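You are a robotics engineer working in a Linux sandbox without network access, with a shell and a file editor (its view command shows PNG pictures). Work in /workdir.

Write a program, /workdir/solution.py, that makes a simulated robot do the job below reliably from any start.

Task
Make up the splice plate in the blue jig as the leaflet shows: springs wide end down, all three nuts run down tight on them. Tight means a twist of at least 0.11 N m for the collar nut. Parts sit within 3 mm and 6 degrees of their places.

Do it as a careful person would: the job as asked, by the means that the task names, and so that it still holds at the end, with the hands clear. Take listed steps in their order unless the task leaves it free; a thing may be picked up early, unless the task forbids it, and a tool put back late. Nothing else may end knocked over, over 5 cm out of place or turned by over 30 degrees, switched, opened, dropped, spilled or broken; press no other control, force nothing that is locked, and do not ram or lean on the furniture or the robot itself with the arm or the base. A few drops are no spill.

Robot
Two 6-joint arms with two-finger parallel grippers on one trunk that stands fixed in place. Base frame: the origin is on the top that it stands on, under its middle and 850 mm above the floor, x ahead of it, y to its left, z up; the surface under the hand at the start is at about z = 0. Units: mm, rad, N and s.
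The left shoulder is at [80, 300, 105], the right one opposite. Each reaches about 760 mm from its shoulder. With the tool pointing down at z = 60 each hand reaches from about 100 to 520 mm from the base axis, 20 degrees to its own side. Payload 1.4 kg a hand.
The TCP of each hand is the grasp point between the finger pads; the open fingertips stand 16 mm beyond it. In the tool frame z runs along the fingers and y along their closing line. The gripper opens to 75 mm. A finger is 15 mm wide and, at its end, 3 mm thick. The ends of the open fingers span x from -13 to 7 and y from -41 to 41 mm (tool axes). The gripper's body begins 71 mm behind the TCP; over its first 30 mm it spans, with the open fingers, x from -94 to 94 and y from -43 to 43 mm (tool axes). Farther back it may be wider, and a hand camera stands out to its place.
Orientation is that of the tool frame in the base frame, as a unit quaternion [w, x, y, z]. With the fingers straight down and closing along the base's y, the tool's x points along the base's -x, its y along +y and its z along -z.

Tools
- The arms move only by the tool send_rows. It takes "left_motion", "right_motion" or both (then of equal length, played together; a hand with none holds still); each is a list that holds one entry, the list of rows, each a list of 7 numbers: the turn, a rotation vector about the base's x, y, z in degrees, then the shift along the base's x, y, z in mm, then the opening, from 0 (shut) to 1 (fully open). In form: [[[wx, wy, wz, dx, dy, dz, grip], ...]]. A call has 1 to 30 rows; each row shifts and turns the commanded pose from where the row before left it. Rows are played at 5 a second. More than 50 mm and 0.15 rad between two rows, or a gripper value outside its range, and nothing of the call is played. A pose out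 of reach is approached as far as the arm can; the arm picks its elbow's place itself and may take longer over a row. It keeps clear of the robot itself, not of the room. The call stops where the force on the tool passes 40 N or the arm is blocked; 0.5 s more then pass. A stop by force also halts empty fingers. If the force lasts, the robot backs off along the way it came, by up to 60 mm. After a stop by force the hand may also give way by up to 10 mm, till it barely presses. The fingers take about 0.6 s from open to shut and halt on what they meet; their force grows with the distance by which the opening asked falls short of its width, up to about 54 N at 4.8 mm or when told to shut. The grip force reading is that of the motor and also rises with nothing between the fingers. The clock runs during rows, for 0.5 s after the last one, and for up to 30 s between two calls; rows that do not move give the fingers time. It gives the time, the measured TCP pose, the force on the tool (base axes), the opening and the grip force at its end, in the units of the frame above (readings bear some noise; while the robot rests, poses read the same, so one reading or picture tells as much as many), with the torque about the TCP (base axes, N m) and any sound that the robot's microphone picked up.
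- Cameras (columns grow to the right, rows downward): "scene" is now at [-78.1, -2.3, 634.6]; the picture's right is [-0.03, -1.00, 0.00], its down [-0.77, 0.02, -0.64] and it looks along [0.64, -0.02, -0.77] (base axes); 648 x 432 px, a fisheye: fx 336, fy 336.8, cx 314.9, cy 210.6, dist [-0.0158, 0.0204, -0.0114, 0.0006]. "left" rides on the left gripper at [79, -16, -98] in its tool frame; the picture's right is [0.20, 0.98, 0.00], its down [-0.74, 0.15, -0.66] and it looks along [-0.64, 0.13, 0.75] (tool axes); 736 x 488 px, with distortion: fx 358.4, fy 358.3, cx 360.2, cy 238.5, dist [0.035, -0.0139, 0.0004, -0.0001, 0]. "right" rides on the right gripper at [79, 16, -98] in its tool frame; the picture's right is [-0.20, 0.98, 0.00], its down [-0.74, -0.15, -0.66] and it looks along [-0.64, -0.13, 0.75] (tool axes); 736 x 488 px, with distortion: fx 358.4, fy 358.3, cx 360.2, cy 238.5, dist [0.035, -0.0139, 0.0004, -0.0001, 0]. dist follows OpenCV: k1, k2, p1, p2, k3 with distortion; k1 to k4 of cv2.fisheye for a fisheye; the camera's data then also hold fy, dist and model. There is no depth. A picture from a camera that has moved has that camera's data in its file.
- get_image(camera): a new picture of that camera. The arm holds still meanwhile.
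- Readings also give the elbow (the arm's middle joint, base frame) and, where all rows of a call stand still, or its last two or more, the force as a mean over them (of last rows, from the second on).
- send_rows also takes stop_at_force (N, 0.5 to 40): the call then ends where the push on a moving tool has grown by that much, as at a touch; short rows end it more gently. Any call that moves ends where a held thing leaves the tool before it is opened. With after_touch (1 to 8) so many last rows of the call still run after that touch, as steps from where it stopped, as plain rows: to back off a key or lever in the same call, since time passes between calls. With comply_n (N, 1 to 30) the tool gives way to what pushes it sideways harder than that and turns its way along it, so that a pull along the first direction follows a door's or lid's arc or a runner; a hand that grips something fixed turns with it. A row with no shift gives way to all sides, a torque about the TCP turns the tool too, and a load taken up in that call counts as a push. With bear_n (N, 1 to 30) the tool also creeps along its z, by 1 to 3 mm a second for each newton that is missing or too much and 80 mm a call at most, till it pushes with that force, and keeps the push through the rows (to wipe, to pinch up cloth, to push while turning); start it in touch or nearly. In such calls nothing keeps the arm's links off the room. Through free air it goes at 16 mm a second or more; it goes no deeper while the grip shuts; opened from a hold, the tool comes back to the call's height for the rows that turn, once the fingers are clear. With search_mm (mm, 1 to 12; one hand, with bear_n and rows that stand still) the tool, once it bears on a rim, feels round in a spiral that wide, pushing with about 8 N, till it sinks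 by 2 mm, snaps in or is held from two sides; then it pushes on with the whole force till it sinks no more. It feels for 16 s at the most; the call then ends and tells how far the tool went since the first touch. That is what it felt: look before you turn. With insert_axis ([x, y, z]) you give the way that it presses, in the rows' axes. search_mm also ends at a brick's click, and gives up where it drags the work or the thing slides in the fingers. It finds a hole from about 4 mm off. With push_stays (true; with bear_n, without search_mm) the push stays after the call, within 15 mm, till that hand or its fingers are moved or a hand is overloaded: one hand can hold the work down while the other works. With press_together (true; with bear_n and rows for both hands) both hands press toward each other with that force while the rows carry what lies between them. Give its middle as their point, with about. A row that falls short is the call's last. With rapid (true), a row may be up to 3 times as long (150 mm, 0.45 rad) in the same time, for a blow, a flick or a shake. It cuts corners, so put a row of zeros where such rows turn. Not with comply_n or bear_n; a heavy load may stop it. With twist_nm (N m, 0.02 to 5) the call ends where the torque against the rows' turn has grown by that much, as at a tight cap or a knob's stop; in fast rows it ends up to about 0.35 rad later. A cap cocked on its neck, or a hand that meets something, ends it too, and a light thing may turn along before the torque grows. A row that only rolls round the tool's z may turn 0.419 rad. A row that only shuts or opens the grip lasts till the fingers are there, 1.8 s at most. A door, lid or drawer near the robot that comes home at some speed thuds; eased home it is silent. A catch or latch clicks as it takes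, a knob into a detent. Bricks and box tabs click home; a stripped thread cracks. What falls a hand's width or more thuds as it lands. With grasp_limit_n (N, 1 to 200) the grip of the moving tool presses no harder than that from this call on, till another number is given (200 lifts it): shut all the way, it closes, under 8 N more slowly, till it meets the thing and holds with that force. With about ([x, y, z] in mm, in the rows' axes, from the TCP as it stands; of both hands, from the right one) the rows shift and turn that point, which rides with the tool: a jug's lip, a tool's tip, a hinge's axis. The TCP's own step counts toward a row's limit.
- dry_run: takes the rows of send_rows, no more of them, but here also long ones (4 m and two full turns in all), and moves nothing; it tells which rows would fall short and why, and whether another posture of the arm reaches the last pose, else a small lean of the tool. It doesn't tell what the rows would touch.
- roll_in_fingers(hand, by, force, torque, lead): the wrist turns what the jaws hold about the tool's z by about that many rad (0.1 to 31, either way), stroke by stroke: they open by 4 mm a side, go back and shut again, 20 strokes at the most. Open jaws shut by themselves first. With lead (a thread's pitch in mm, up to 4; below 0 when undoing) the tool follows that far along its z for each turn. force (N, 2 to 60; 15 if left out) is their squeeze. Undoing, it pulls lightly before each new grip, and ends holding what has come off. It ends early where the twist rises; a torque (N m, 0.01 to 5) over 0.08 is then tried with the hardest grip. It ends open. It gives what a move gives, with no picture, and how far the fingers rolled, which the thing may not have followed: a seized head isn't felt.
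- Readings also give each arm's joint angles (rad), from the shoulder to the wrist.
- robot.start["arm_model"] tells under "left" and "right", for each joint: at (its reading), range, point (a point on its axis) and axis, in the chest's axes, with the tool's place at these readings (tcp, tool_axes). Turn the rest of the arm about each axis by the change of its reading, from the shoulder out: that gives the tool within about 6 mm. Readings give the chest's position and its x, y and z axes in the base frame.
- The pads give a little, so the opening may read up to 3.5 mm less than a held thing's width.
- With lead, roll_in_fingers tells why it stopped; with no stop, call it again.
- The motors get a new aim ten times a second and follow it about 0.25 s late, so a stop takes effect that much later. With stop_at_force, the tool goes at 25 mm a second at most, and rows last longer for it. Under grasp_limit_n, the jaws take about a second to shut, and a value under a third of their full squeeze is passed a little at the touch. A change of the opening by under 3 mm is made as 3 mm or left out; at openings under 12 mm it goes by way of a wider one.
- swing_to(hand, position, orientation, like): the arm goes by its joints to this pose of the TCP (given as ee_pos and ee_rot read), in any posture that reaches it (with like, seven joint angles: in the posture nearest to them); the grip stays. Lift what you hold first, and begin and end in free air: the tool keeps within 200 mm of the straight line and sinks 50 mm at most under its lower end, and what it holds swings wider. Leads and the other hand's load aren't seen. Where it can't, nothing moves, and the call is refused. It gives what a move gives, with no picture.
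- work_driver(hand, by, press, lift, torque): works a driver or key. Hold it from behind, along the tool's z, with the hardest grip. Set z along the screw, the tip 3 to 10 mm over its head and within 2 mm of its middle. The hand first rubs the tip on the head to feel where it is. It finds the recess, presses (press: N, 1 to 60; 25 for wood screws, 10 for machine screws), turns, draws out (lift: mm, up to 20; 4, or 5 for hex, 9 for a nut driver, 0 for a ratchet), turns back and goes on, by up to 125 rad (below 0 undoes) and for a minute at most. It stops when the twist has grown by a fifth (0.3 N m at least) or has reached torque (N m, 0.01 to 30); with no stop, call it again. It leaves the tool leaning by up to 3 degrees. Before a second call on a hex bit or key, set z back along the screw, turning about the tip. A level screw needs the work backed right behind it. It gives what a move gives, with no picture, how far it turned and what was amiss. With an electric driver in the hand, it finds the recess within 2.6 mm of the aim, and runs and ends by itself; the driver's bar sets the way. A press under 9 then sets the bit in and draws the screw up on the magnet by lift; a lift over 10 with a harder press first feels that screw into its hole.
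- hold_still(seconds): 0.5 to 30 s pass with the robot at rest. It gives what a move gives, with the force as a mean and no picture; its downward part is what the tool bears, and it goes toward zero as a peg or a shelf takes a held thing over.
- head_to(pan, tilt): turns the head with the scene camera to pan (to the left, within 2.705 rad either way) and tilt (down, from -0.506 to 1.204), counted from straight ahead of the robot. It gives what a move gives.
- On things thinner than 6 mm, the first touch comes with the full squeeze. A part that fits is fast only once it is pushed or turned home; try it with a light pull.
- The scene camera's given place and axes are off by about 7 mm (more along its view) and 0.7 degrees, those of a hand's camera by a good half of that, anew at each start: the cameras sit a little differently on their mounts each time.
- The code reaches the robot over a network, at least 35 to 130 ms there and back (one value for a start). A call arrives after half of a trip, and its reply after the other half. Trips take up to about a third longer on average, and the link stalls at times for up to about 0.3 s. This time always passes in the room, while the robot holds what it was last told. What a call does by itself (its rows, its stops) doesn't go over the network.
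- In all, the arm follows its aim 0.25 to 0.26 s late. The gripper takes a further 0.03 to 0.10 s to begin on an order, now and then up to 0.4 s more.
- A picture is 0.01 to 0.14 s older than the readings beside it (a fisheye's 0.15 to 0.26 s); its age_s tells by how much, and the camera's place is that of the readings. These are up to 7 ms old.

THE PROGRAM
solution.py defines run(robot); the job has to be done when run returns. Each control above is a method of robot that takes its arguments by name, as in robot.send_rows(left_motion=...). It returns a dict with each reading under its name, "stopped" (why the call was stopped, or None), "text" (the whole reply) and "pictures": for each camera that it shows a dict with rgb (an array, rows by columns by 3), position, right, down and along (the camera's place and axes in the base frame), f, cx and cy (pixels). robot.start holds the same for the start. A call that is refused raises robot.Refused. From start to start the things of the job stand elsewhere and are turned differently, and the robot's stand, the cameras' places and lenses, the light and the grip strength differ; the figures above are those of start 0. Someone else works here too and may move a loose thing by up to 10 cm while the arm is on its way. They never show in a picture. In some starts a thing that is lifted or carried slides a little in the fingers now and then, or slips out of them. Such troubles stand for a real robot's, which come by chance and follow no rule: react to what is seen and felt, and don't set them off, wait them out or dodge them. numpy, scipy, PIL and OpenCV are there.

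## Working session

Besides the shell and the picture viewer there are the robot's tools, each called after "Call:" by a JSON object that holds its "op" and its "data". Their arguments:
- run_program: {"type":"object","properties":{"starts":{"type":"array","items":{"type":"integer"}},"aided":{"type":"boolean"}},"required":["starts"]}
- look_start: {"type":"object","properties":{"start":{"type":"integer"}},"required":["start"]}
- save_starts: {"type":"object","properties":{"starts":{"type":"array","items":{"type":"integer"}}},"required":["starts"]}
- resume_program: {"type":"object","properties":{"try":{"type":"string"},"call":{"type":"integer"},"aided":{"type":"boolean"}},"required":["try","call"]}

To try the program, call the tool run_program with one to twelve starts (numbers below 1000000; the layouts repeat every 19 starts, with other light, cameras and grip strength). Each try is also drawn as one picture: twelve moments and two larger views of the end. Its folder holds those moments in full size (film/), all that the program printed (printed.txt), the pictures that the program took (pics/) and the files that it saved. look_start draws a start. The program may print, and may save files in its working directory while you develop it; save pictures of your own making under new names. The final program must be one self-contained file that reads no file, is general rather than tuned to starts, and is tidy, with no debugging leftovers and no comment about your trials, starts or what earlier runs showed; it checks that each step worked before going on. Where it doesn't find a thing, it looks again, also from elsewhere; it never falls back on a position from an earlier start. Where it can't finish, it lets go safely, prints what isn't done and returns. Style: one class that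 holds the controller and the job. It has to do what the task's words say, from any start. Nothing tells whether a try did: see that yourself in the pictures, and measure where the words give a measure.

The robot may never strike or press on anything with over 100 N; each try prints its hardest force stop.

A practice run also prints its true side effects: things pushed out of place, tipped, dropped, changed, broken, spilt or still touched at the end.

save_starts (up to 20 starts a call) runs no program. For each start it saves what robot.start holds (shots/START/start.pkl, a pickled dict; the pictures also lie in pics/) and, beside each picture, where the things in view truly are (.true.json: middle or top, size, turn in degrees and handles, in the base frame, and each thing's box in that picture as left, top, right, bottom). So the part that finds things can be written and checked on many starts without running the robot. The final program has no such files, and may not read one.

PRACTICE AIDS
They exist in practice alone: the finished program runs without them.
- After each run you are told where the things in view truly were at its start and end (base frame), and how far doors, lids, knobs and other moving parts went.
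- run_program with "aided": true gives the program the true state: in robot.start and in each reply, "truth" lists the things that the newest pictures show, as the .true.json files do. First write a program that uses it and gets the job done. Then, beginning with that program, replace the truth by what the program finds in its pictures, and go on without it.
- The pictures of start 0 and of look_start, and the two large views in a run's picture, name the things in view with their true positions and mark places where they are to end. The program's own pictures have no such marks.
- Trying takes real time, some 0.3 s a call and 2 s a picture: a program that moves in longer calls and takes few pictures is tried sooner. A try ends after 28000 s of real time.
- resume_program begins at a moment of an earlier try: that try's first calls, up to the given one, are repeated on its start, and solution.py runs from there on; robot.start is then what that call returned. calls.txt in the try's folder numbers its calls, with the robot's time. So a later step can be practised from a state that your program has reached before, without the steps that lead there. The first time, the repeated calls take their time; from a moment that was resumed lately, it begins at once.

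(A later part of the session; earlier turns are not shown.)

```bash
cd /workdir; cat src/10_geometry.py src/40_arm.py src/50_job.py src/55_motion.py
```

```text
"""Make up the splice plate in the blue jig: bolts, plate, washers, springs, nuts.

Everything is planned in the jig's frame: the origin lies on the bench under the middle pocket,
x points to the leaflet, y along the jig and z up. Lengths are in mm, angles in degrees unless
they are joint angles, and poses are 4 x 4 matrices. The arms' readings are several mm and degrees
off, so a joint-space correction is learned from the hand cameras' views of the jig and the board,
and every part is measured by fitting its outline to a close picture before it is gripped or set in.
"""
from collections import Counter
from contextlib import suppress
from functools import lru_cache, partial
from itertools import groupby, product
from types import SimpleNamespace

import cv2
import numpy as np
from scipy.spatial.transform import Rotation

EX, EY, EZ = np.eye(3)


# ------------------------------------------------------------------------------------- geometry

def turn(axis, degrees):
    """The rotation matrix for a turn about a unit axis."""
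    return Rotation.from_rotvec(np.multiply(axis, degrees), degrees=True).as_matrix()


def pose_of(position=(0, 0, 0), rotation=np.eye(3)):
    pose = np.eye(4)
    pose[:3, :3], pose[:3, 3] = rotation, position
    return pose


def inverse(pose):
    return pose_of(-pose[:3, 3] @ pose[:3, :3], pose[:3, :3].T)


def apply(pose, points):
    return np.asarray(points, float) @ pose[:3, :3].T + pose[:3, 3]


def shifted(pose, shift):
    return pose_of(pose[:3, 3] + shift, pose[:3, :3])


def backed(pose, distance):
    """A tool pose drawn back along its fingers."""
    return shifted(pose, -distance * pose[:3, 2])


def nudged(pose, step):
    """The pose after a step: a shift and a rotation vector about the pose's own origin."""
    return pose_of(pose[:3, 3] + step[:3], turn(step[3:], 1) @ pose[:3, :3])


def step_between(start, end):
    rotation = Rotation.from_matrix(end[:3, :3] @ start[:3, :3].T)
    return np.r_[end[:3, 3] - start[:3, 3], rotation.as_rotvec(degrees=True)]


def unit(vectors):
    return vectors / np.maximum(np.linalg.norm(vectors, axis=-1, keepdims=True), 1e-9)


def lean_of(pose):
    """How far the pose's z axis is from straight up."""
    return np.degrees(np.arccos(np.clip(pose[2, 2], -1, 1)))


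def bearing(vector):
    return np.degrees(np.arctan2(vector[1], vector[0]))


def wrapped(degrees, period=360):
    return (degrees + period / 2) % period - period / 2


def gap(first, second):
    """The level distance between two poses."""
    return np.linalg.norm(first[:2, 3] - second[:2, 3])


# ------------------------------------------------------------------------------------------ arm
# Joint angles: azimuth, shoulder, elbow bend, wrist pitch, wrist yaw, roll.

SHOULDER_OUT, SHOULDER_UP, UPPER_ARM, FOREARM, WRIST_LINK = 20.0, 105.0, 264.05, 252.2, 74.0
ELBOW_KINK = np.radians(13.77)
WRIST_IN_TOOL = np.array([-43.0, 0.0, -167.0])
JOINT_LOW = np.radians([-140, -85, 14, -86, -86, -116])
JOINT_HIGH = np.radians([140, 115, 158, 86.5, 86, 116])
DOWN = np.diag([-1.0, 1.0, -1.0])
STILL = np.zeros(6)
PARKED, TUCKED = np.radians([-19, 95, 78, 0]), np.radians([-22, 85, 80, 0])
TRAVEL_HEIGHT, APPROACH = 100.0, 55.0
STRIDE, PRESS, MOST_LAG, TOUCH = 2.5, 4.0, 6.0, 6.0
SURVEY = ((-40, 130), (-20, 310), (100, 440), (190, 340), (50, 0),
          (-40, -130), (-20, -330), (100, -250), (110, -430), (200, -340))
LOOKOUTS = np.array([(x, y, 20.0) for x, y in (*SURVEY, *product(range(-110, 280, 40), range(-480, 481, 40)))])
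LOOKOUTS = LOOKOUTS[leaflet_solid(LOOKOUTS) > 10]
RELAY_SPOTS = np.array([(x, y, BOARD_TOP) for x, y in product((-66, -20, 30, 190), range(-390, 391, 30))
                        if x < LEAFLET_FOOT or abs(y) > LEAFLET_SIDE + 70])
SWINGS, HEADINGS = (0, 55, -55), range(0, 360, 30)


def arm_points(base, joints):
    """The elbow, the wrist's pitch joint and the wrist's centre."""
    azimuth, shoulder, bend, pitch = joints[:4]
    slopes = shoulder + np.array([0, bend, bend + ELBOW_KINK + pitch])
    lengths = np.array([UPPER_ARM, FOREARM, WRIST_LINK])
    out = SHOULDER_OUT + np.cumsum(lengths * np.sin(slopes))
    return np.c_[base[0] + out * np.cos(azimuth), base[1] + out * np.sin(azimuth),
                 SHOULDER_UP + np.cumsum(lengths * np.cos(slopes))]


def spin(axis, angle):
    cos, sin, (i, j) = np.cos(angle), np.sin(angle), ((axis + 1) % 3, (axis + 2) % 3)
    matrix = np.eye(3)
    matrix[i, i], matrix[i, j], matrix[j, i], matrix[j, j] = cos, -sin, sin, cos
    return matrix


def tool_pose(base, joints):
    rotation = (spin(2, joints[0]) @ spin(1, joints[1:4].sum() + ELBOW_KINK)
                @ spin(0, joints[4]) @ spin(2, joints[5]))
    return pose_of(arm_points(base, joints)[2] - rotation @ WRIST_IN_TOOL, rotation)


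def joints_for(base, pose):
    """The joint angles for a tool pose; beyond reach the elbow comes out straight."""
    wrist = apply(pose, WRIST_IN_TOOL) - [base[0], base[1], SHOULDER_UP]
    azimuth = np.arctan2(wrist[1], wrist[0])
    local = spin(2, -azimuth) @ pose[:3, :3]
    slope = np.arctan2(local[0, 2], local[2, 2]) % (2 * np.pi)
    out = np.hypot(*wrist[:2]) - SHOULDER_OUT - WRIST_LINK * np.sin(slope)
    up = wrist[2] - WRIST_LINK * np.cos(slope)
    bend = np.arccos(np.clip((out ** 2 + up ** 2 - UPPER_ARM ** 2 - FOREARM ** 2) / (2 * UPPER_ARM * FOREARM), -1, 1))
    shoulder = np.arctan2(out, up) - np.arctan2(FOREARM * np.sin(bend), UPPER_ARM + FOREARM * np.cos(bend))
    return np.array([azimuth, shoulder, bend, slope - shoulder - bend - ELBOW_KINK,
                     np.arcsin(np.clip(-local[1, 2], -1, 1)), np.arctan2(local[1, 0], local[1, 1])])


def pointing(yaw, lean=0.0, sway=0.0):
    """The tool's rotation: fingers down, leaning away from the camera and swayed along their closing line."""
    return spin(2, np.radians(yaw)) @ DOWN @ spin(1, -np.radians(lean)) @ spin(0, np.radians(sway))


def joint_errors(joints, errors):
    """How far the true joint angles are from those read: six offsets, and four joints' sag."""
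    slopes = np.cumsum(joints[1:4]) + [0, 0, ELBOW_KINK]
    lever = np.sin(slopes)
    sag = [0, lever[0] + 0.7 * lever[1] - 1, lever[1] - 1 + 0.4 * lever[2], lever[2], np.sin(joints[4]), 0]
    return np.radians(errors[:6] + np.r_[0, errors[6:10], 0] * sag)


ERROR_SIGMAS = np.r_[1.2, 2.0, 2.5, 2.5, 2.0, 3.0, 0.8, 0.8, 0.8, 0.8, 1.5, 1.5, 1.5]


# ------------------------------------------------------------------------------------------ job

class SpliceJob:
    """Drives both arms through the leaflet's steps, checking each with the hand cameras."""

    def __init__(self, robot):
        self.robot = robot
        self.troubles = (RuntimeError, ValueError, cv2.error, robot.Refused)
        self.reading = robot.start
        self.stand = np.eye(4)
        self.state = np.zeros(3 + 2 * len(ERROR_SIGMAS))
        self.covariance = np.diag(np.r_[12.0, 12.0, 2.0, ERROR_SIGMAS, ERROR_SIGMAS] ** 2)
        self.arms = []
        for index, side in enumerate(('left', 'right')):
            first = 3 + index * len(ERROR_SIGMAS)
            arm = SimpleNamespace(side=side, base=np.array(robot.start['arm_model'][side]['point'][0][:2]),
                                  errors=slice(first, first + len(ERROR_SIGMAS)), trim=np.eye(4), grip=1.0,
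                                  calibrated=False, held=None, parked=False, last_view=pose_of(EZ * 999))
            arm.mount = inverse(self.read_pose(arm)) @ camera_pose(robot.start['pictures'][side])
            self.arms.append(arm)
        self.loose, self.fitted, self.vacated, self.lost_at, self.turning = [], [], [], {}, None
        self.unseen, self.tried, self.touch_ups, self.reviewed = dict.fromkeys(SWINGS, LOOKOUTS), [], Counter(), set()

    # ------------------------------------------------------------------ readings and calibration

    def read_pose(self, arm):
        w, x, y, z = self.reading[f'{arm.side}_ee_rot']
        return pose_of(self.reading[f'{arm.side}_ee_pos'], Rotation.from_quat([x, y, z, w]).as_matrix())

    def opening(self, arm):
        return self.reading[f'{arm.side}_width']

    def footing(self, state):
        """The robot's base frame within the jig's frame."""
        return pose_of((*state[:2], 0), spin(2, np.radians(state[2]))) @ self.stand

    def modelled(self, arm, joints, state):
        errors = state[arm.errors]
        true = tool_pose(arm.base, joints + joint_errors(joints, errors))
        return self.footing(state) @ true @ pose_of(errors[10:])

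    def tool(self, arm):
        """Where the tool truly is."""
        return arm.trim @ self.modelled(arm, joints_for(arm.base, self.read_pose(arm)), self.state)

    def joints_at(self, arm, pose):
        """The joint readings at which the tool truly has this pose."""
        errors = self.state[arm.errors]
        true = joints_for(arm.base, inverse(arm.trim @ self.footing(self.state)) @ pose @ pose_of(-errors[10:]))
        return true - joint_errors(true - joint_errors(true, errors), errors)

    def look(self, arm):
        """Takes a picture with the hand's camera and corrects the arm's model by what is fixed in it."""
        picture = self.robot.get_image(camera=arm.side)['pictures'][arm.side]
        arm.trim = np.eye(4)
        view = make_view(picture, arm.mount)
        self.mask_gripper(view, self.opening(arm))
        view.arm = arm
        self.register(view)
        arm.last_view = view.tool
        return view

    @staticmethod
    def mask_gripper(view, opening):
        """Marks what the gripper hides in a view whose pose is still that in the tool frame."""
        rail = [(x, y, z) for x in (10, -95) for y in (-opening / 2 - 26, opening / 2 + 26) for z in (-57, -68)]
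        solids = [finger_corners(opening, side)[:, i:i + 2].reshape(-1, 3)
                  for side in (-1, 1) for i in range(len(FINGER_Z) - 1)]
        for corners in solids + [rail]:
            cv2.fillConvexPoly(view.clear, cv2.convexHull(project(view, corners).round().astype(np.int32)), 0)
        view.clear = cv2.erode(view.clear, np.ones((9, 9), np.uint8))

    def calibrate_mount(self, arm, pictures):
        """Finds how the camera sits on the hand from pictures of the open fingers; tells whether it did."""
        edges = finger_edges(self.opening(arm))
        views = [make_view(picture, arm.mount) for picture in pictures]
        grain = cv2.GaussianBlur(np.mean([view.grain for view in views], 0), (0, 0), 1.2)
        right, down, along = arm.mount[:3, :3].T
        found = [(match, shift + depth * along) for depth in np.arange(-32, 32.1, 2) for match, shift in best_shifts(
            views[0], placed(pose_of(depth * along), edges), shift_grid(15, 0.5, (right, down)), grain)]
        fingers = pose_of(max(found, key=lambda best: best[0])[1])
        fingers = fit_pose(views, lambda view, pose: placed(pose, edges), fingers, fingers,
                           spread(5, 5, 5, 0.3, 0.3, 0.3), (4, 3, 2, 2, 2))
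        if min(max(support(view, half)[0] for view in views) for half in np.split(placed(fingers, edges), 2)) < 0.55:
            return False
        arm.mount = inverse(fingers) @ arm.mount
        return True

    def register(self, view):
        """Sets the view's pose by the jig and the board in it: one Kalman update of the arm's model."""
        arm = view.arm
        joints = joints_for(arm.base, self.read_pose(arm))
        expected = self.modelled(arm, joints, self.state)
        slopes = np.zeros((6, len(self.state)))
        for index in [0, 1, 2, *range(arm.errors.start, arm.errors.stop)]:
            changed = self.modelled(arm, joints, self.state + 0.01 * np.eye(len(self.state))[index])
            slopes[:, index] = step_between(expected, changed) / 0.01
        doubt = slopes @ self.covariance @ slopes.T + np.diag(np.square([1.0, 1.0, 1.0, 0.3, 0.3, 0.3]))
        stiffness = np.linalg.inv(doubt)
        view.pose = expected @ arm.mount
        eye, solid = view.pose[:3, 3], self.screen(arm, expected)
        board = unhidden(board_edges(), eye, solid, 300)
        border, fine = unhidden(blue_edges(eye), eye, solid, 60), unhidden(jig_edges(eye), eye, solid, 60)
        marks = np.vstack([fine, board, *self.bolt_marks(view, expected)])
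        blue, green = blueness(view), greenness(view)
        widest = np.clip(4 * np.sqrt(np.trace(doubt[:3, :3])), 20, 60)
        tool = expected
        for reach in [*np.geomspace(widest, 5, 2 + int(widest / 10)), 4, 4, 3, 2, 2]:
            sets = [(border, blue), (board, green)] if reach > 4 else [(marks, None)]
            found = [find_edges(view, edges, reach, shade) for edges, shade in sets]
            found = [(points, distance, -gradient) for points, distance, gradient in found]
            step, information = solve_step(found, tool[:3, 3], stiffness, step_between(expected, tool), reach / 2.5)
            tool = nudged(tool, step)
            view.pose = tool @ arm.mount
        view.anchored = support(view, fine)[0] > 0.4
        if arm.calibrated or view.anchored:
            gain = self.covariance @ slopes.T
            self.state = self.state + gain @ stiffness @ step_between(expected, tool)
            self.covariance -= gain @ information @ np.linalg.inv(np.eye(6) + doubt @ information) @ gain.T
            arm.trim = tool @ inverse(self.modelled(arm, joints, self.state))
        view.tool = self.tool(arm)
        view.pose = view.tool @ arm.mount
        view.opening = self.opening(arm)

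    def bolt_marks(self, view, tool):
        """The edges of the fitted bolts above the washers: marks near the work when the plate hides the jig."""
        for bolt in self.fitted:
            if bolt.kind is BOLT and bolt.place != self.turning:
                pose = pose_of((0, bolt.place, BOLT.seat), turn(EZ, 90))
                edges = part_edges(view, BOLT, pose, self.screen(view.arm, tool, bolt))
                yield edges[edges[:, 2] > SPRING.seat + 4]

    def screen(self, arm, tool, but=None):
        """The solid of all that is known to hide things from a hand's camera."""
        things = [(thing.kind, thing.pose) for thing in self.fitted if thing is not but]
        if arm.held and arm.held is not but:
            things.append((arm.held.kind, tool @ arm.held.pose))

        def solid(points):
            return np.min([jig_solid(points), leaflet_solid(points) - 4]
                          + [kind.solid(apply(inverse(pose), points)) - 1 for kind, pose in things], 0)
        return solid

    # ------------------------------------------------------------------------------------ motion

    def play(self, arm, steps, **options):
        """Plays steps of the tool in the base frame; tells whether they all ran before a twist ended them."""
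        rows = [[*map(float, step[3:]), *map(float, step[:3]), float(arm.grip)] for step in steps]
        for first in range(0, len(rows), 30):
            self.reading = self.robot.send_rows(**{f'{arm.side}_motion': [rows[first:first + 30]]}, **options)
            stopped = self.reading['stopped']
            if arm.held and (self.opening(arm) < arm.held.width - 6 or 'left the tool' in (stopped or '')):
                name, arm.held = arm.held.kind.name, None
                self.lost_at[name] = self.tool(arm)[:3, 3]
                raise RuntimeError(f'the {name} slipped out of the fingers')
            if stopped and 'twist_nm' in options and ('twist' in stopped or 'torque' in stopped):
                return False
            if stopped:
                raise RuntimeError(f'the {arm.side} arm was stopped: {stopped}')
        return True

    def step_to(self, arm, pose):
        return step_between(self.read_pose(arm), tool_pose(arm.base, self.joints_at(arm, pose)))

    def glide(self, arm, pose, pace=20.0, rest=0):
        """Moves the tool straight to a pose, by pace mm a row."""
        step = self.step_to(arm, pose)
        count = int(max(np.linalg.norm(step[:3]) / pace, np.linalg.norm(step[3:]) / min(pace / 2, 8))) + 1
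        self.play(arm, [step / count] * count + [STILL] * rest)

    def settle(self, arm, pose, within=0.7, tries=5):
        """Works off what friction and sag leave between the tool and a pose."""
        for _ in range(tries):
            step = self.step_to(arm, pose)
            miss = max(np.linalg.norm(step[:3] * [1, 1, 0.6]), 1.5 * np.linalg.norm(step[3:]))
            if miss < within:
                break
            if miss > 8:
                self.glide(arm, pose, 8, rest=1)
            else:
                self.play(arm, [step * max(0.55, 1 - 1 / miss), STILL])

    def sweep(self, arm, *poses):
        """Moves through poses with all joints turning evenly."""
        joints, path = joints_for(arm.base, self.read_pose(arm)), []
        for pose in poses:
            goal = self.joints_at(arm, pose)
            path += [tool_pose(arm.base, joints + share * (goal - joints)) for share in np.linspace(0, 1, 61)]
            joints = goal
        steps, last = [], path[0]
        for pose in path:
            step = step_between(last, pose)
            if np.linalg.norm(step[:3]) > 25 or np.linalg.norm(step[3:]) > 4.5 or pose is path[-1]:
                steps.append(step)
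                last = pose
        self.play(arm, steps + [STILL])

    def set_opening(self, arm, width, **options):
        arm.grip = np.clip(width / FULL_OPENING, 0, 1)
        self.play(arm, [STILL] * 3, **options)

    def push(self, arm, way):
        """The force with which the tool presses along a way."""
        return -way @ self.footing(self.state)[:3, :3] @ self.reading[f'{arm.side}_wrist_force']

    def advance(self, arm, goal, way=-EZ, gate=None, free=0.0, press=False, least=np.inf):
        """Feels the tool along a way to a pose, and tells how many mm short of it it was stopped.

        The line is held until the gate, that many mm before the goal; from there the parts guide it.
        The strides are longer while more than free mm are left. A touch shows as a rise of the push over
        the least that was read; the push is then let off, unless it is to press.
        """
        lag, waits, heading = 0.0, 0, np.r_[way @ self.footing(self.state)[:3, :3], 0, 0, 0]
        left = (goal[:3, 3] - self.tool(arm)[:3, 3]) @ way
        while left > 0.6:
            aside = 0.55 * self.step_to(arm, shifted(goal, -left * way))
            ahead = max(min(STRIDE, 0.85 * left), min(8.0, 0.7 * (left - free)) if free else 0)
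            if gate is not None and left - ahead < gate:
                if left > gate - 0.7 and np.linalg.norm(aside[:3]) > 0.35 and waits < 4:
                    ahead, waits = max(0.0, left - gate - 0.5), waits + 1
                elif left < gate - 3:
                    aside *= 0.3
            self.play(arm, [aside + ahead * heading])
            now = (goal[:3, 3] - self.tool(arm)[:3, 3]) @ way
            lag, left, least = max(0.0, lag + ahead - (left - now)), now, min(least + 0.5, self.push(arm, way))
            if lag > MOST_LAG or (self.push(arm, way) > least + TOUCH and lag > 1):
                if not press:
                    self.play(arm, [-0.8 * lag * heading])
                break
        return left

    def roll(self, arm, start, degrees, pace, sink=0.0, **options):
        """Turns the tool from a pose about the upright through its TCP; tells whether it got all the way."""
        path = [tool_pose(arm.base, self.joints_at(arm, nudged(start, share * np.r_[0, 0, -sink, 0, 0, degrees])))
                for share in np.linspace(0, 1, 2 + int(abs(degrees) / pace))]
        return self.play(arm, [step_between(*pair) for pair in zip(path, path[1:])] + [STILL], **options)
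```

```bash
cd /workdir; cat src/60_plan.py src/65_moves.py
```

```text
    # ---------------------------------------------------------------------------------- planning

    def fixed_room(self, points):
        """How near points come to the leaflet, the jig, the wooden rests, the bench's clutter or the robot."""
        robot = [tube(points - self.base_of(arm), 52, -99, 0, 170) for arm in self.arms]
        return np.min([leaflet_solid(points) - 7, jig_solid(points) - 0.5, rests_solid(points) - 1,
                       clutter_solid(points), *robot])

    def parts_about(self, but):
        """Points on all the parts but one."""
        return np.vstack([EZ * -999] + [points_on(thing) for thing in without(self.loose + self.fitted, but)])

    def ground(self, points):
        """The solid of all that a part may lie on or against."""
        plates = [box(apply(inverse(thing.pose), points), 125, 24, -99, PLATE.height)
                  for thing in self.loose + self.fitted if thing.kind is PLATE]
        feet = [box(points - self.base_of(arm), 42, 105, -99, 99) for arm in self.arms]
        return np.min([fixtures_solid(points), leaflet_solid(points), clutter_solid(points), *plates, *feet], 0)

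    def room(self, poses, opening, load=None, but=None):
        """The room that a hand and its load have at these poses, and their height over the board or bench."""
        cloud = np.array([apply(pose, self.outline(opening, load)) for pose in poses])
        spare, parts = self.fixed_room(cloud), self.parts_about(but)
        for pose in poses:
            near = apply(inverse(pose), parts[np.linalg.norm(parts - pose[:3, 3], axis=1) < 190])
            spare = min(spare, hand_solid(near, opening).min(initial=99) - 1.5)
            if load:
                spare = min(spare, load.kind.solid(apply(inverse(load.pose), near)).min(initial=99))
        return spare, board_solid(cloud).min()

    def strain(self, arm, pose):
        """How awkward a pose is for the arm's joints; infinite beyond their limits."""
        joints = self.joints_at(arm, pose)
        slack = np.degrees(np.minimum(joints - JOINT_LOW, JOINT_HIGH - joints))
        if slack.min() < 0:
            return np.inf
        links = apply(self.footing(self.state), arm_points(arm.base, joints))
        if leaflet_solid(np.vstack([np.linspace(*links[:2], 6), links[2]])).min() < 48:
            return np.inf
        return np.clip(np.array([5, 5, 25, 4, 5, 12]) - slack, 0, None) @ [1, 1, 0.6, 1.5, 1, 0.5]

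    def eased(self, arm, pose):
        """The pose, leant outward about the fingertips and drawn in, as far as the arm's joints demand."""
        for _ in range(30):
            joints = self.joints_at(arm, pose)
            outward, aside, _ = (self.footing(self.state)[:3, :3] @ spin(2, joints[0])).T
            excess = min(2.0, np.degrees(joints[3] - JOINT_HIGH[3]) + 1)
            if excess > 0.1:
                pose = backed(nudged(backed(pose, -FINGER_TIP), np.r_[0, 0, 0, -excess * aside]), FINGER_TIP)
            elif joints[2] < JOINT_LOW[2] + 0.03:
                pose = shifted(pose, -5 * outward)
            else:
                break
        return pose

    @staticmethod
    def outline(opening, load):
        """Points on a hand and on its load, in the tool frame."""
        return np.vstack([hand_points(round(opening))] + ([points_on(load)] if load else []))

    def free_way(self, arm, poses):
        """The least room on the way through these poses when the joints turn evenly."""
        joints = [self.joints_at(arm, pose) for pose in poses]
        way = [arm.trim @ self.modelled(arm, angles, self.state) for start, end in zip(joints, joints[1:])
               for angles in np.linspace(start, end, 3 + int(np.abs(end - start).max() / 0.05))[1:-1]]
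        return min(self.room(way, max(self.opening(arm), arm.grip * FULL_OPENING), arm.held))

    def lifted(self, arm, pose):
        """The pose raised till the hand and its load pass over all that stands on the board."""
        bottom = apply(pose, self.outline(self.opening(arm), arm.held))[:, 2].min()
        return self.eased(arm, shifted(pose, EZ * max(0.0, TRAVEL_HEIGHT - bottom)))

    def tucked(self, arm, pose):
        """A pose near the arm's own base, in the same direction and with the same roll."""
        joints = self.joints_at(arm, pose)
        return self.modelled(arm, np.r_[joints[0], TUCKED, joints[5]], self.state)

    def route(self, arm, goal):
        """Takes the hand to a pose in free air, round the leaflet if need be."""
        def ways_out(pose):
            high = self.lifted(arm, pose)
            back = shifted(high, EX * min(0.0, max(-130.0, 10 - high[0, 3])))
            return [[], [high], [high, back], [high, back, self.tucked(arm, back)], [high, self.tucked(arm, high)]]

        if gap(self.tool(arm), goal) > 80:
            arm.trim = np.eye(4)
        start, goal, best = self.tool(arm), self.eased(arm, goal), (-np.inf, None)
        needed = min(self.room([start, goal], self.opening(arm), arm.held))
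        needed = min(12.0, needed - 0.2 * abs(needed))
        for way in sorted((out + back[::-1] for out, back in product(ways_out(start), ways_out(goal))), key=len):
            if best[0] < needed and all(self.strain(arm, pose) < np.inf for pose in way):
                best = max(best, (self.free_way(arm, [start, *way, goal]), way), key=lambda found: found[0])
        if best[0] < min(0.0, needed) - 3:
            raise RuntimeError(f'there is no free way for the {arm.side} arm')
        self.sweep(arm, *best[1], goal)

    def park(self, arm):
        if not arm.parked:
            self.route(arm, self.modelled(arm, np.r_[np.sign(arm.base[1]) * 0.7, PARKED, 0], self.state))
            arm.parked = True

    def travel(self, arm, goal):
        """Takes the hand to a pose in free air, with the other one out of its way."""
        self.park(*without(self.arms, arm))
        arm.parked = False
        self.route(arm, goal)

    def vantage(self, arm, point, distance, swing=0.0):
        """The cost and the pose of the best view of a point, turned by about swing from straight on."""
        aim = apply(arm.mount, distance * unit(np.array([0, -0.33, 1])))
        ahead = bearing(point - apply(self.footing(self.state), [*arm.base, 0]))
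        best = (np.inf, None)
        for cost, yaw, lean in sorted((abs(yaw - swing) / 10 + abs(lean) / 3, yaw, lean)
                                      for yaw in range(-90, 91, 15) for lean in range(-20, 51, 10)):
            if cost >= best[0]:
                break
            rotation = pointing(ahead + yaw, lean)
            pose = pose_of(point - rotation @ aim, rotation)
            cost += self.strain(arm, pose)
            sight = np.linspace(point, apply(pose, arm.mount[:3, 3]), 20)
            if cost < best[0] and leaflet_solid(sight).min() > 5:
                if apply(pose, hand_points(FULL_OPENING))[:, 2].min() > 75 and self.room([pose], FULL_OPENING)[0] > 12:
                    best = (cost, pose)
        return best

    # ------------------------------------------------------------------------------ getting ready

    def find_jig(self):
        """Draws both hands back and finds the jig with the head's camera."""
        for arm in self.arms:
            pose = self.read_pose(arm)
            joints = joints_for(arm.base, pose)
            self.glide(arm, shifted(pose, EX * min(0.0, 240 - pose[0, 3])), 30)
            self.sweep(arm, tool_pose(arm.base, np.r_[np.sign(arm.base[1]) * 0.7, PARKED, joints[5]]))
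            arm.parked = True
        best = (0.0, None)
        for pan in (0.2, 0.8, -0.5):
            self.reading = self.robot.head_to(pan=pan, tilt=0.9)
            self.reading = self.robot.hold_still(seconds=0.5)
            picture = self.robot.get_image(camera='scene')['pictures']['scene']
            best = max(best, jig_in(make_view(picture, camera_pose(picture))), key=lambda found: found[0])
            if best[0] > 0.45:
                break
        if best[0] < 0.15:
            raise RuntimeError('the jig was not found')
        self.stand = inverse(best[1])

    def calibrate(self, arm):
        """Learns how the camera sits on the hand and how far the joints' readings are off."""
        pictures, mounted, good = [self.robot.start['pictures'][arm.side]], False, 0
        near = np.clip(self.base_of(arm)[1], -80, 80)
        for y, distance, swing in ((near / 2, 270, 0), (near, 230, 55), (near, 230, -55), (0, 240, 0), (near, 300, 25)):
            _, pose = self.vantage(arm, np.array([0, y, JIG_TOP]), distance, swing)
            if pose is not None and good < 3:
                if not mounted:
                    pictures.append(self.robot.get_image(camera=arm.side)['pictures'][arm.side])
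                    mounted = self.calibrate_mount(arm, pictures)
                self.travel(arm, pose)
                good += self.look(arm).anchored
                arm.calibrated = mounted and good > 0

    # ------------------------------------------------------------------------------ finding parts

    def missing(self, least_match):
        """The kinds of which not all parts are set in, or known with this match and likely to be real."""
        known = self.fitted + [thing for thing in self.loose if thing.match > least_match and promising(thing)]
        return [kind for kind in PARTS if sum(thing.kind is kind for thing in known) < kind.count]

    def note(self, thing):
        """Keeps a thing that was seen, unless something that is better known has its place."""
        if thing.match > FAINT and not any(clash(thing, other) for other in self.fitted):
            rivals = [other for other in self.loose if clash(thing, other)]
            if thing.match > best_of(rivals).match:
                denials = sum(np.linalg.norm(middle(thing.kind, thing.pose) - point) < 21 for point in self.vacated)
                thing.failures = max([denials] + [other.failures for other in rivals])
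                self.loose = [other for other in self.loose if not clash(thing, other)] + [thing]

    def quiet(self, view, but=None):
        """The view without the fixtures and without the parts that are surely known, but for one."""
        things = self.fitted + [thing for thing in without(self.loose, but) if thing.match > SURE]
        plates = [placed(thing.pose, plate_edges(EZ)) for thing in things if thing.kind is PLATE]
        return hushed(view, np.vstack([fixture_edges(), *plates]),
                      [thing for thing in things if thing.kind is not PLATE])

    def scan(self, view):
        """Notes the loose parts that a picture shows."""
        if PLATE in self.missing(0.7):
            self.note(find_plate(view))
        kinds, tried = without(self.missing(np.inf), PLATE), [EZ * 999]
        for _ in range(14):
            rest = self.quiet(view)
            spots = [spot for spot in busy_spots(rest) if np.linalg.norm(spot - tried, axis=1).min() > 18]
            if not spots:
                break
            tried.append(spots[0])
            thing = recognise(rest, spots[0], kinds, self.ground)
            shown = in_sight(view, project(view, points_on(thing))).mean() if thing.kind else 0
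            if shown > (0.7 if thing.match > SURE else 0.93):
                self.note(thing)

    def inspect_point(self, point, distance, swing=0.0):
        """A picture of a point from the hand that sees it best, or None."""
        views = [(*self.vantage(arm, point, distance, swing), arm) for arm in self.working()]
        _, pose, arm = min(views, key=lambda view: view[0] + 3 * view[2].parked)
        if pose is None:
            return None
        arm.grip = 1.0
        self.travel(arm, pose)
        return self.look(arm)

    def search(self, kinds, least_match, swings=SWINGS, near=None):
        """Looks over the board, or only near a point, until all of these kinds are known with this match."""
        for swing in swings:
            while len(self.unseen[swing]) and any(kind in kinds for kind in self.missing(least_match)):
                point, rest = self.unseen[swing][0], self.unseen[swing][1:]
                if near is not None and np.linalg.norm((point - near)[:2]) > 110:
                    break
                view = self.inspect_point(point, 270, swing)
                self.unseen[swing] = rest[~well_seen(view, rest)] if view else rest
                if view:
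                    self.scan(view)

    # ---------------------------------------------------------------------------- choosing a move

    def awkwardness(self, arm, pose, opening, thing, give=0.0):
        """The cost of having the hand at a pose by a thing; infinite where it lacks more room than give."""
        cost = self.strain(arm, pose)
        if cost == np.inf:
            return cost
        spare, ground = self.room([pose], opening, but=thing)
        lack = max(0.0, -spare, -ground - 3)
        return cost + 1.5 * max(0.0, 7 - spare) + max(0.0, -ground) + 10 * lack if lack <= give else np.inf

    def grips(self, thing, most_lean=180, give=0.0):
        """The grips that the arms can take on a loose thing, the easiest first."""
        kind, up, tilt, found = thing.kind, thing.pose[2, :3], lean_of(thing.pose), []
        level_line = bearing(up) if 8 < tilt < 172 else 0.0
        for way in kind.holds:
            down, depth = -EZ, way.depth
            if tilt > 60:
                down, depth = -up, min(depth, apply(thing.pose, EZ * way.level)[2] - lowest(kind, thing.pose) - 0.6)
            for yaw, lean in product(np.arange(0, 360, way.step) + level_line * (way.step < 20),
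                                     [lean for lean in way.leans if abs(lean) <= most_lean]):
                rotation = pointing(yaw, lean)
                (_, across, along), (x, _, z) = up @ rotation, down @ rotation
                if along > -0.55 or abs(across) > 0.33 or z < 0.3:
                    continue
                rise = max(0.0, way.bite * z + max(FINGER_NEAR * x, FINGER_FAR[-1] * x) - depth)
                pose = pose_of(EZ * way.level - rise * down - rotation[:, 2] * (FINGER_TIP - way.bite), rotation)
                tool = thing.pose @ pose
                # Fingers that close across the plate would find no floor beside a washer that lies on it.
                if kind is WASHER and on_jig(thing) and abs(tool[1, 1]) < 0.9:
                    continue
                cost = way.cost + np.degrees(np.arccos(min(-along, 1))) / 5 + 25 * abs(across)
                cost += 6 * sum(np.linalg.norm(step_between(tool, other)) < 20 for other in self.tried)
                if tilt < 60:
                    # The camera sees a bolt's head best when the fingers close along it.
                    cost += abs(lean) / 12 + 5 * rotation[1, 1] ** 2 if kind is BOLT else abs(lean) / 4
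                found += [SimpleNamespace(arm=arm, pose=pose, hold=way, lean=lean, give=give, taking=None,
                                          opening=way.width + spare, cost=cost + self.detour(arm, tool) + extra)
                          for arm, (spare, extra) in product(self.working(), ((19, 0), (11, 4)))]
        return sorted(found, key=lambda grip: grip.cost)

    def detour(self, arm, pose):
        """The cost of turning a hand that is already near to this pose; the most for one that is not."""
        step = step_between(arm.last_view, pose)
        return 6.0 if np.linalg.norm(step[:3]) > 90 else min(6.0, np.linalg.norm(step[3:]) / 4)

    def best_move(self, thing, grips, goals_for):
        """Of the grips the one that is best both to take and to reach one of its goals with; or None."""
        best, onward = (np.inf, None), {}
        for grip in grips:
            if grip.cost >= best[0]:
                break
            if grip.taking is None:
                pose = thing.pose @ grip.pose
                grip.taking = self.strain(grip.arm, backed(pose, 25)) / 2
                if grip.taking < np.inf:
                    grip.taking += self.awkwardness(grip.arm, pose, grip.opening, thing, grip.give)
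            key = (grip.arm.side, id(grip.hold), grip.lean, round(bearing(grip.pose[:3, 1])) % thing.kind.repeat)
            if grip.cost + grip.taking < best[0]:
                if key not in onward:
                    onward[key], _ = self.best_goal(grip.arm, thing, inverse(grip.pose), goals_for(grip),
                                                    grip.hold.width + 11)
                best = min(best, (grip.cost + grip.taking + onward[key], grip), key=lambda found: found[0])
        return best[1] and SimpleNamespace(grip=best[1], goals_for=goals_for, direct=False)

    def best_goal(self, arm, thing, held, goals, opening, give=0.0):
        """Of the poses for a part that is held so, the cost of the best and that pose."""
        best = (np.inf, None)
        for cost, goal in goals:
            pose = goal @ inverse(held)
            if cost < best[0] and pose[2, 2] < -0.5:
                roll = self.joints_at(arm, pose)[5]
                cost += self.strain(arm, shifted(pose, EZ * 12)) / 2 + abs(roll + (1.6 if thing.kind is NUT else 0))
                if cost < best[0]:
                    cost += self.awkwardness(arm, pose, opening, thing, give)
                best = min(best, (cost, goal), key=lambda found: found[0])
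        return best

    @staticmethod
    def seats(kind, place):
        """The like poses of a part as it enters its place, each with its cost."""
        height = max(kind.seat, kind.mouth - 20) + 3
        return [(0.0, pose_of((0, place, height), turn(EZ, yaw + 90))) for yaw in range(0, 360, kind.repeat)]

    def direct_move(self, thing, place):
        """The best move that takes an upright thing straight to a place, or None."""
        kind = thing.kind
        arms = [self.nearest_arm(EY * place)] if kind is NUT else self.arms
        grips = [grip for grip in self.grips(thing, kind.most_lean)
                 if grip.hold.width == kind.holds[0].width and any(grip.arm is arm for arm in arms)]
        return self.best_move(thing, grips, lambda _: self.seats(kind, place))

    def relay_spots(self, thing, place):
        """Free points on the board from which a part can be taken straight to a place, each with its cost."""
        arm, now = self.nearest_arm(EY * place), thing.pose
        base, parts, spots = self.base_of(arm), np.vstack([self.parts_about(thing), *self.vacated[-3:]]), []
        for spot in RELAY_SPOTS:
            distance = np.linalg.norm(spot - now[:3, 3])
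            spare = min(self.fixed_room(spot + shift_grid(20, 10) + [0, 0, 9]),
                        np.linalg.norm(parts[:, :2] - spot[:2], axis=1).min() - 30)
            if spare > 6 and np.linalg.norm(spot - base) > 170 and (distance > 25 or lean_of(now) > 8):
                strain = self.strain(arm, pose_of(spot + [0, 0, 22], pointing(bearing(spot - base))))
                thing.pose = pose_of(spot)
                if strain < np.inf and self.direct_move(thing, place):
                    spots.append((strain + max(0.0, 25 - spare) / 2 + distance / 60, spot))
                thing.pose = now
        return sorted(spots, key=lambda spot: spot[0])

    def working(self):
        return [arm for arm in self.arms if arm.calibrated]

    def nearest_arm(self, point):
        return min(self.working(), key=lambda arm: np.linalg.norm(point - self.base_of(arm)))

    def base_of(self, arm):
        return apply(self.footing(self.state), [*arm.base, 0])

    def lay_goals(self, kind, grip, tilts, spots, headings=HEADINGS):
        """Poses on the spots for a gripped part, tilted about the fingers' closing line toward the headings."""
        goals, reaches = [], [np.linalg.norm(spot - self.base_of(grip.arm)) for _, spot in spots]
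        near = [(cost + max(0.0, reach - 360) / 10, spot) for (cost, spot), reach in zip(spots, reaches) if reach < 470]
        for (cost, spot), tilt in product(sorted(near, key=lambda spot: spot[0])[:4], tilts):
            rotation = turn(EY, tilt) @ turn(EZ, 90 - bearing(grip.pose[:3, 1]))
            drop = lowest(kind, pose_of((0, 0, 0), rotation))
            for heading in headings:
                pose = pose_of((0, 0, -drop), turn(EZ, heading + 180 * (tilt < 0)) @ rotation)
                goals.append((cost + abs(tilt) / 4, shifted(pose, spot - middle(kind, pose) * [1, 1, 0])))
        return sorted(goals, key=lambda goal: goal[0])

    def stand_up(self, thing, grips, spots):
        """The best move that leaves a thing upright on one of the spots, or None."""
        kind = thing.kind
        return self.best_move(thing, grips, partial(self.lay_goals, kind, tilts=kind.rights_from, spots=spots))

    def turn_over(self, thing, grips, spots):
        """A move that leaves a thing on its side, where and how it can then be stood up; or None."""
        kind, now, tilts = thing.kind, thing.pose, (thing.kind.side, -thing.kind.side)
        for spot, heading in product(spots[:12:2], range(0, 360, 45)):
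            goals_for = partial(self.lay_goals, kind, tilts=tilts, spots=[spot], headings=[heading])
            move = self.best_move(thing, grips, goals_for)
            if move:
                thing.pose = goals_for(move.grip)[0][1]
                onward = self.stand_up(thing, self.grips(thing), spots)
                thing.pose = now
                if onward and onward.grip.taking < 12:
                    return move
        return None

    def plan(self, thing, place):
        """The next move for a loose thing: into the jig if it can, else to where it lies better; or None."""
        kind = thing.kind
        move = (lean_of(thing.pose) < 8 or kind in (PLATE, WASHER)) and self.direct_move(thing, place)
        if move:
            move.direct = True
        if move or kind is PLATE:
            return move
        spots = self.relay_spots(thing, place)
        # Where there is no grip with room to spare, the fingers may feel their way until they touch.
        for give in (0.0, 2.0, 4.5, 7.0):
            grips = self.grips(thing, give=give)
            move = self.stand_up(thing, grips, spots) or (kind.side and self.turn_over(thing, grips, spots))
            if move:
                return move
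        return None
```

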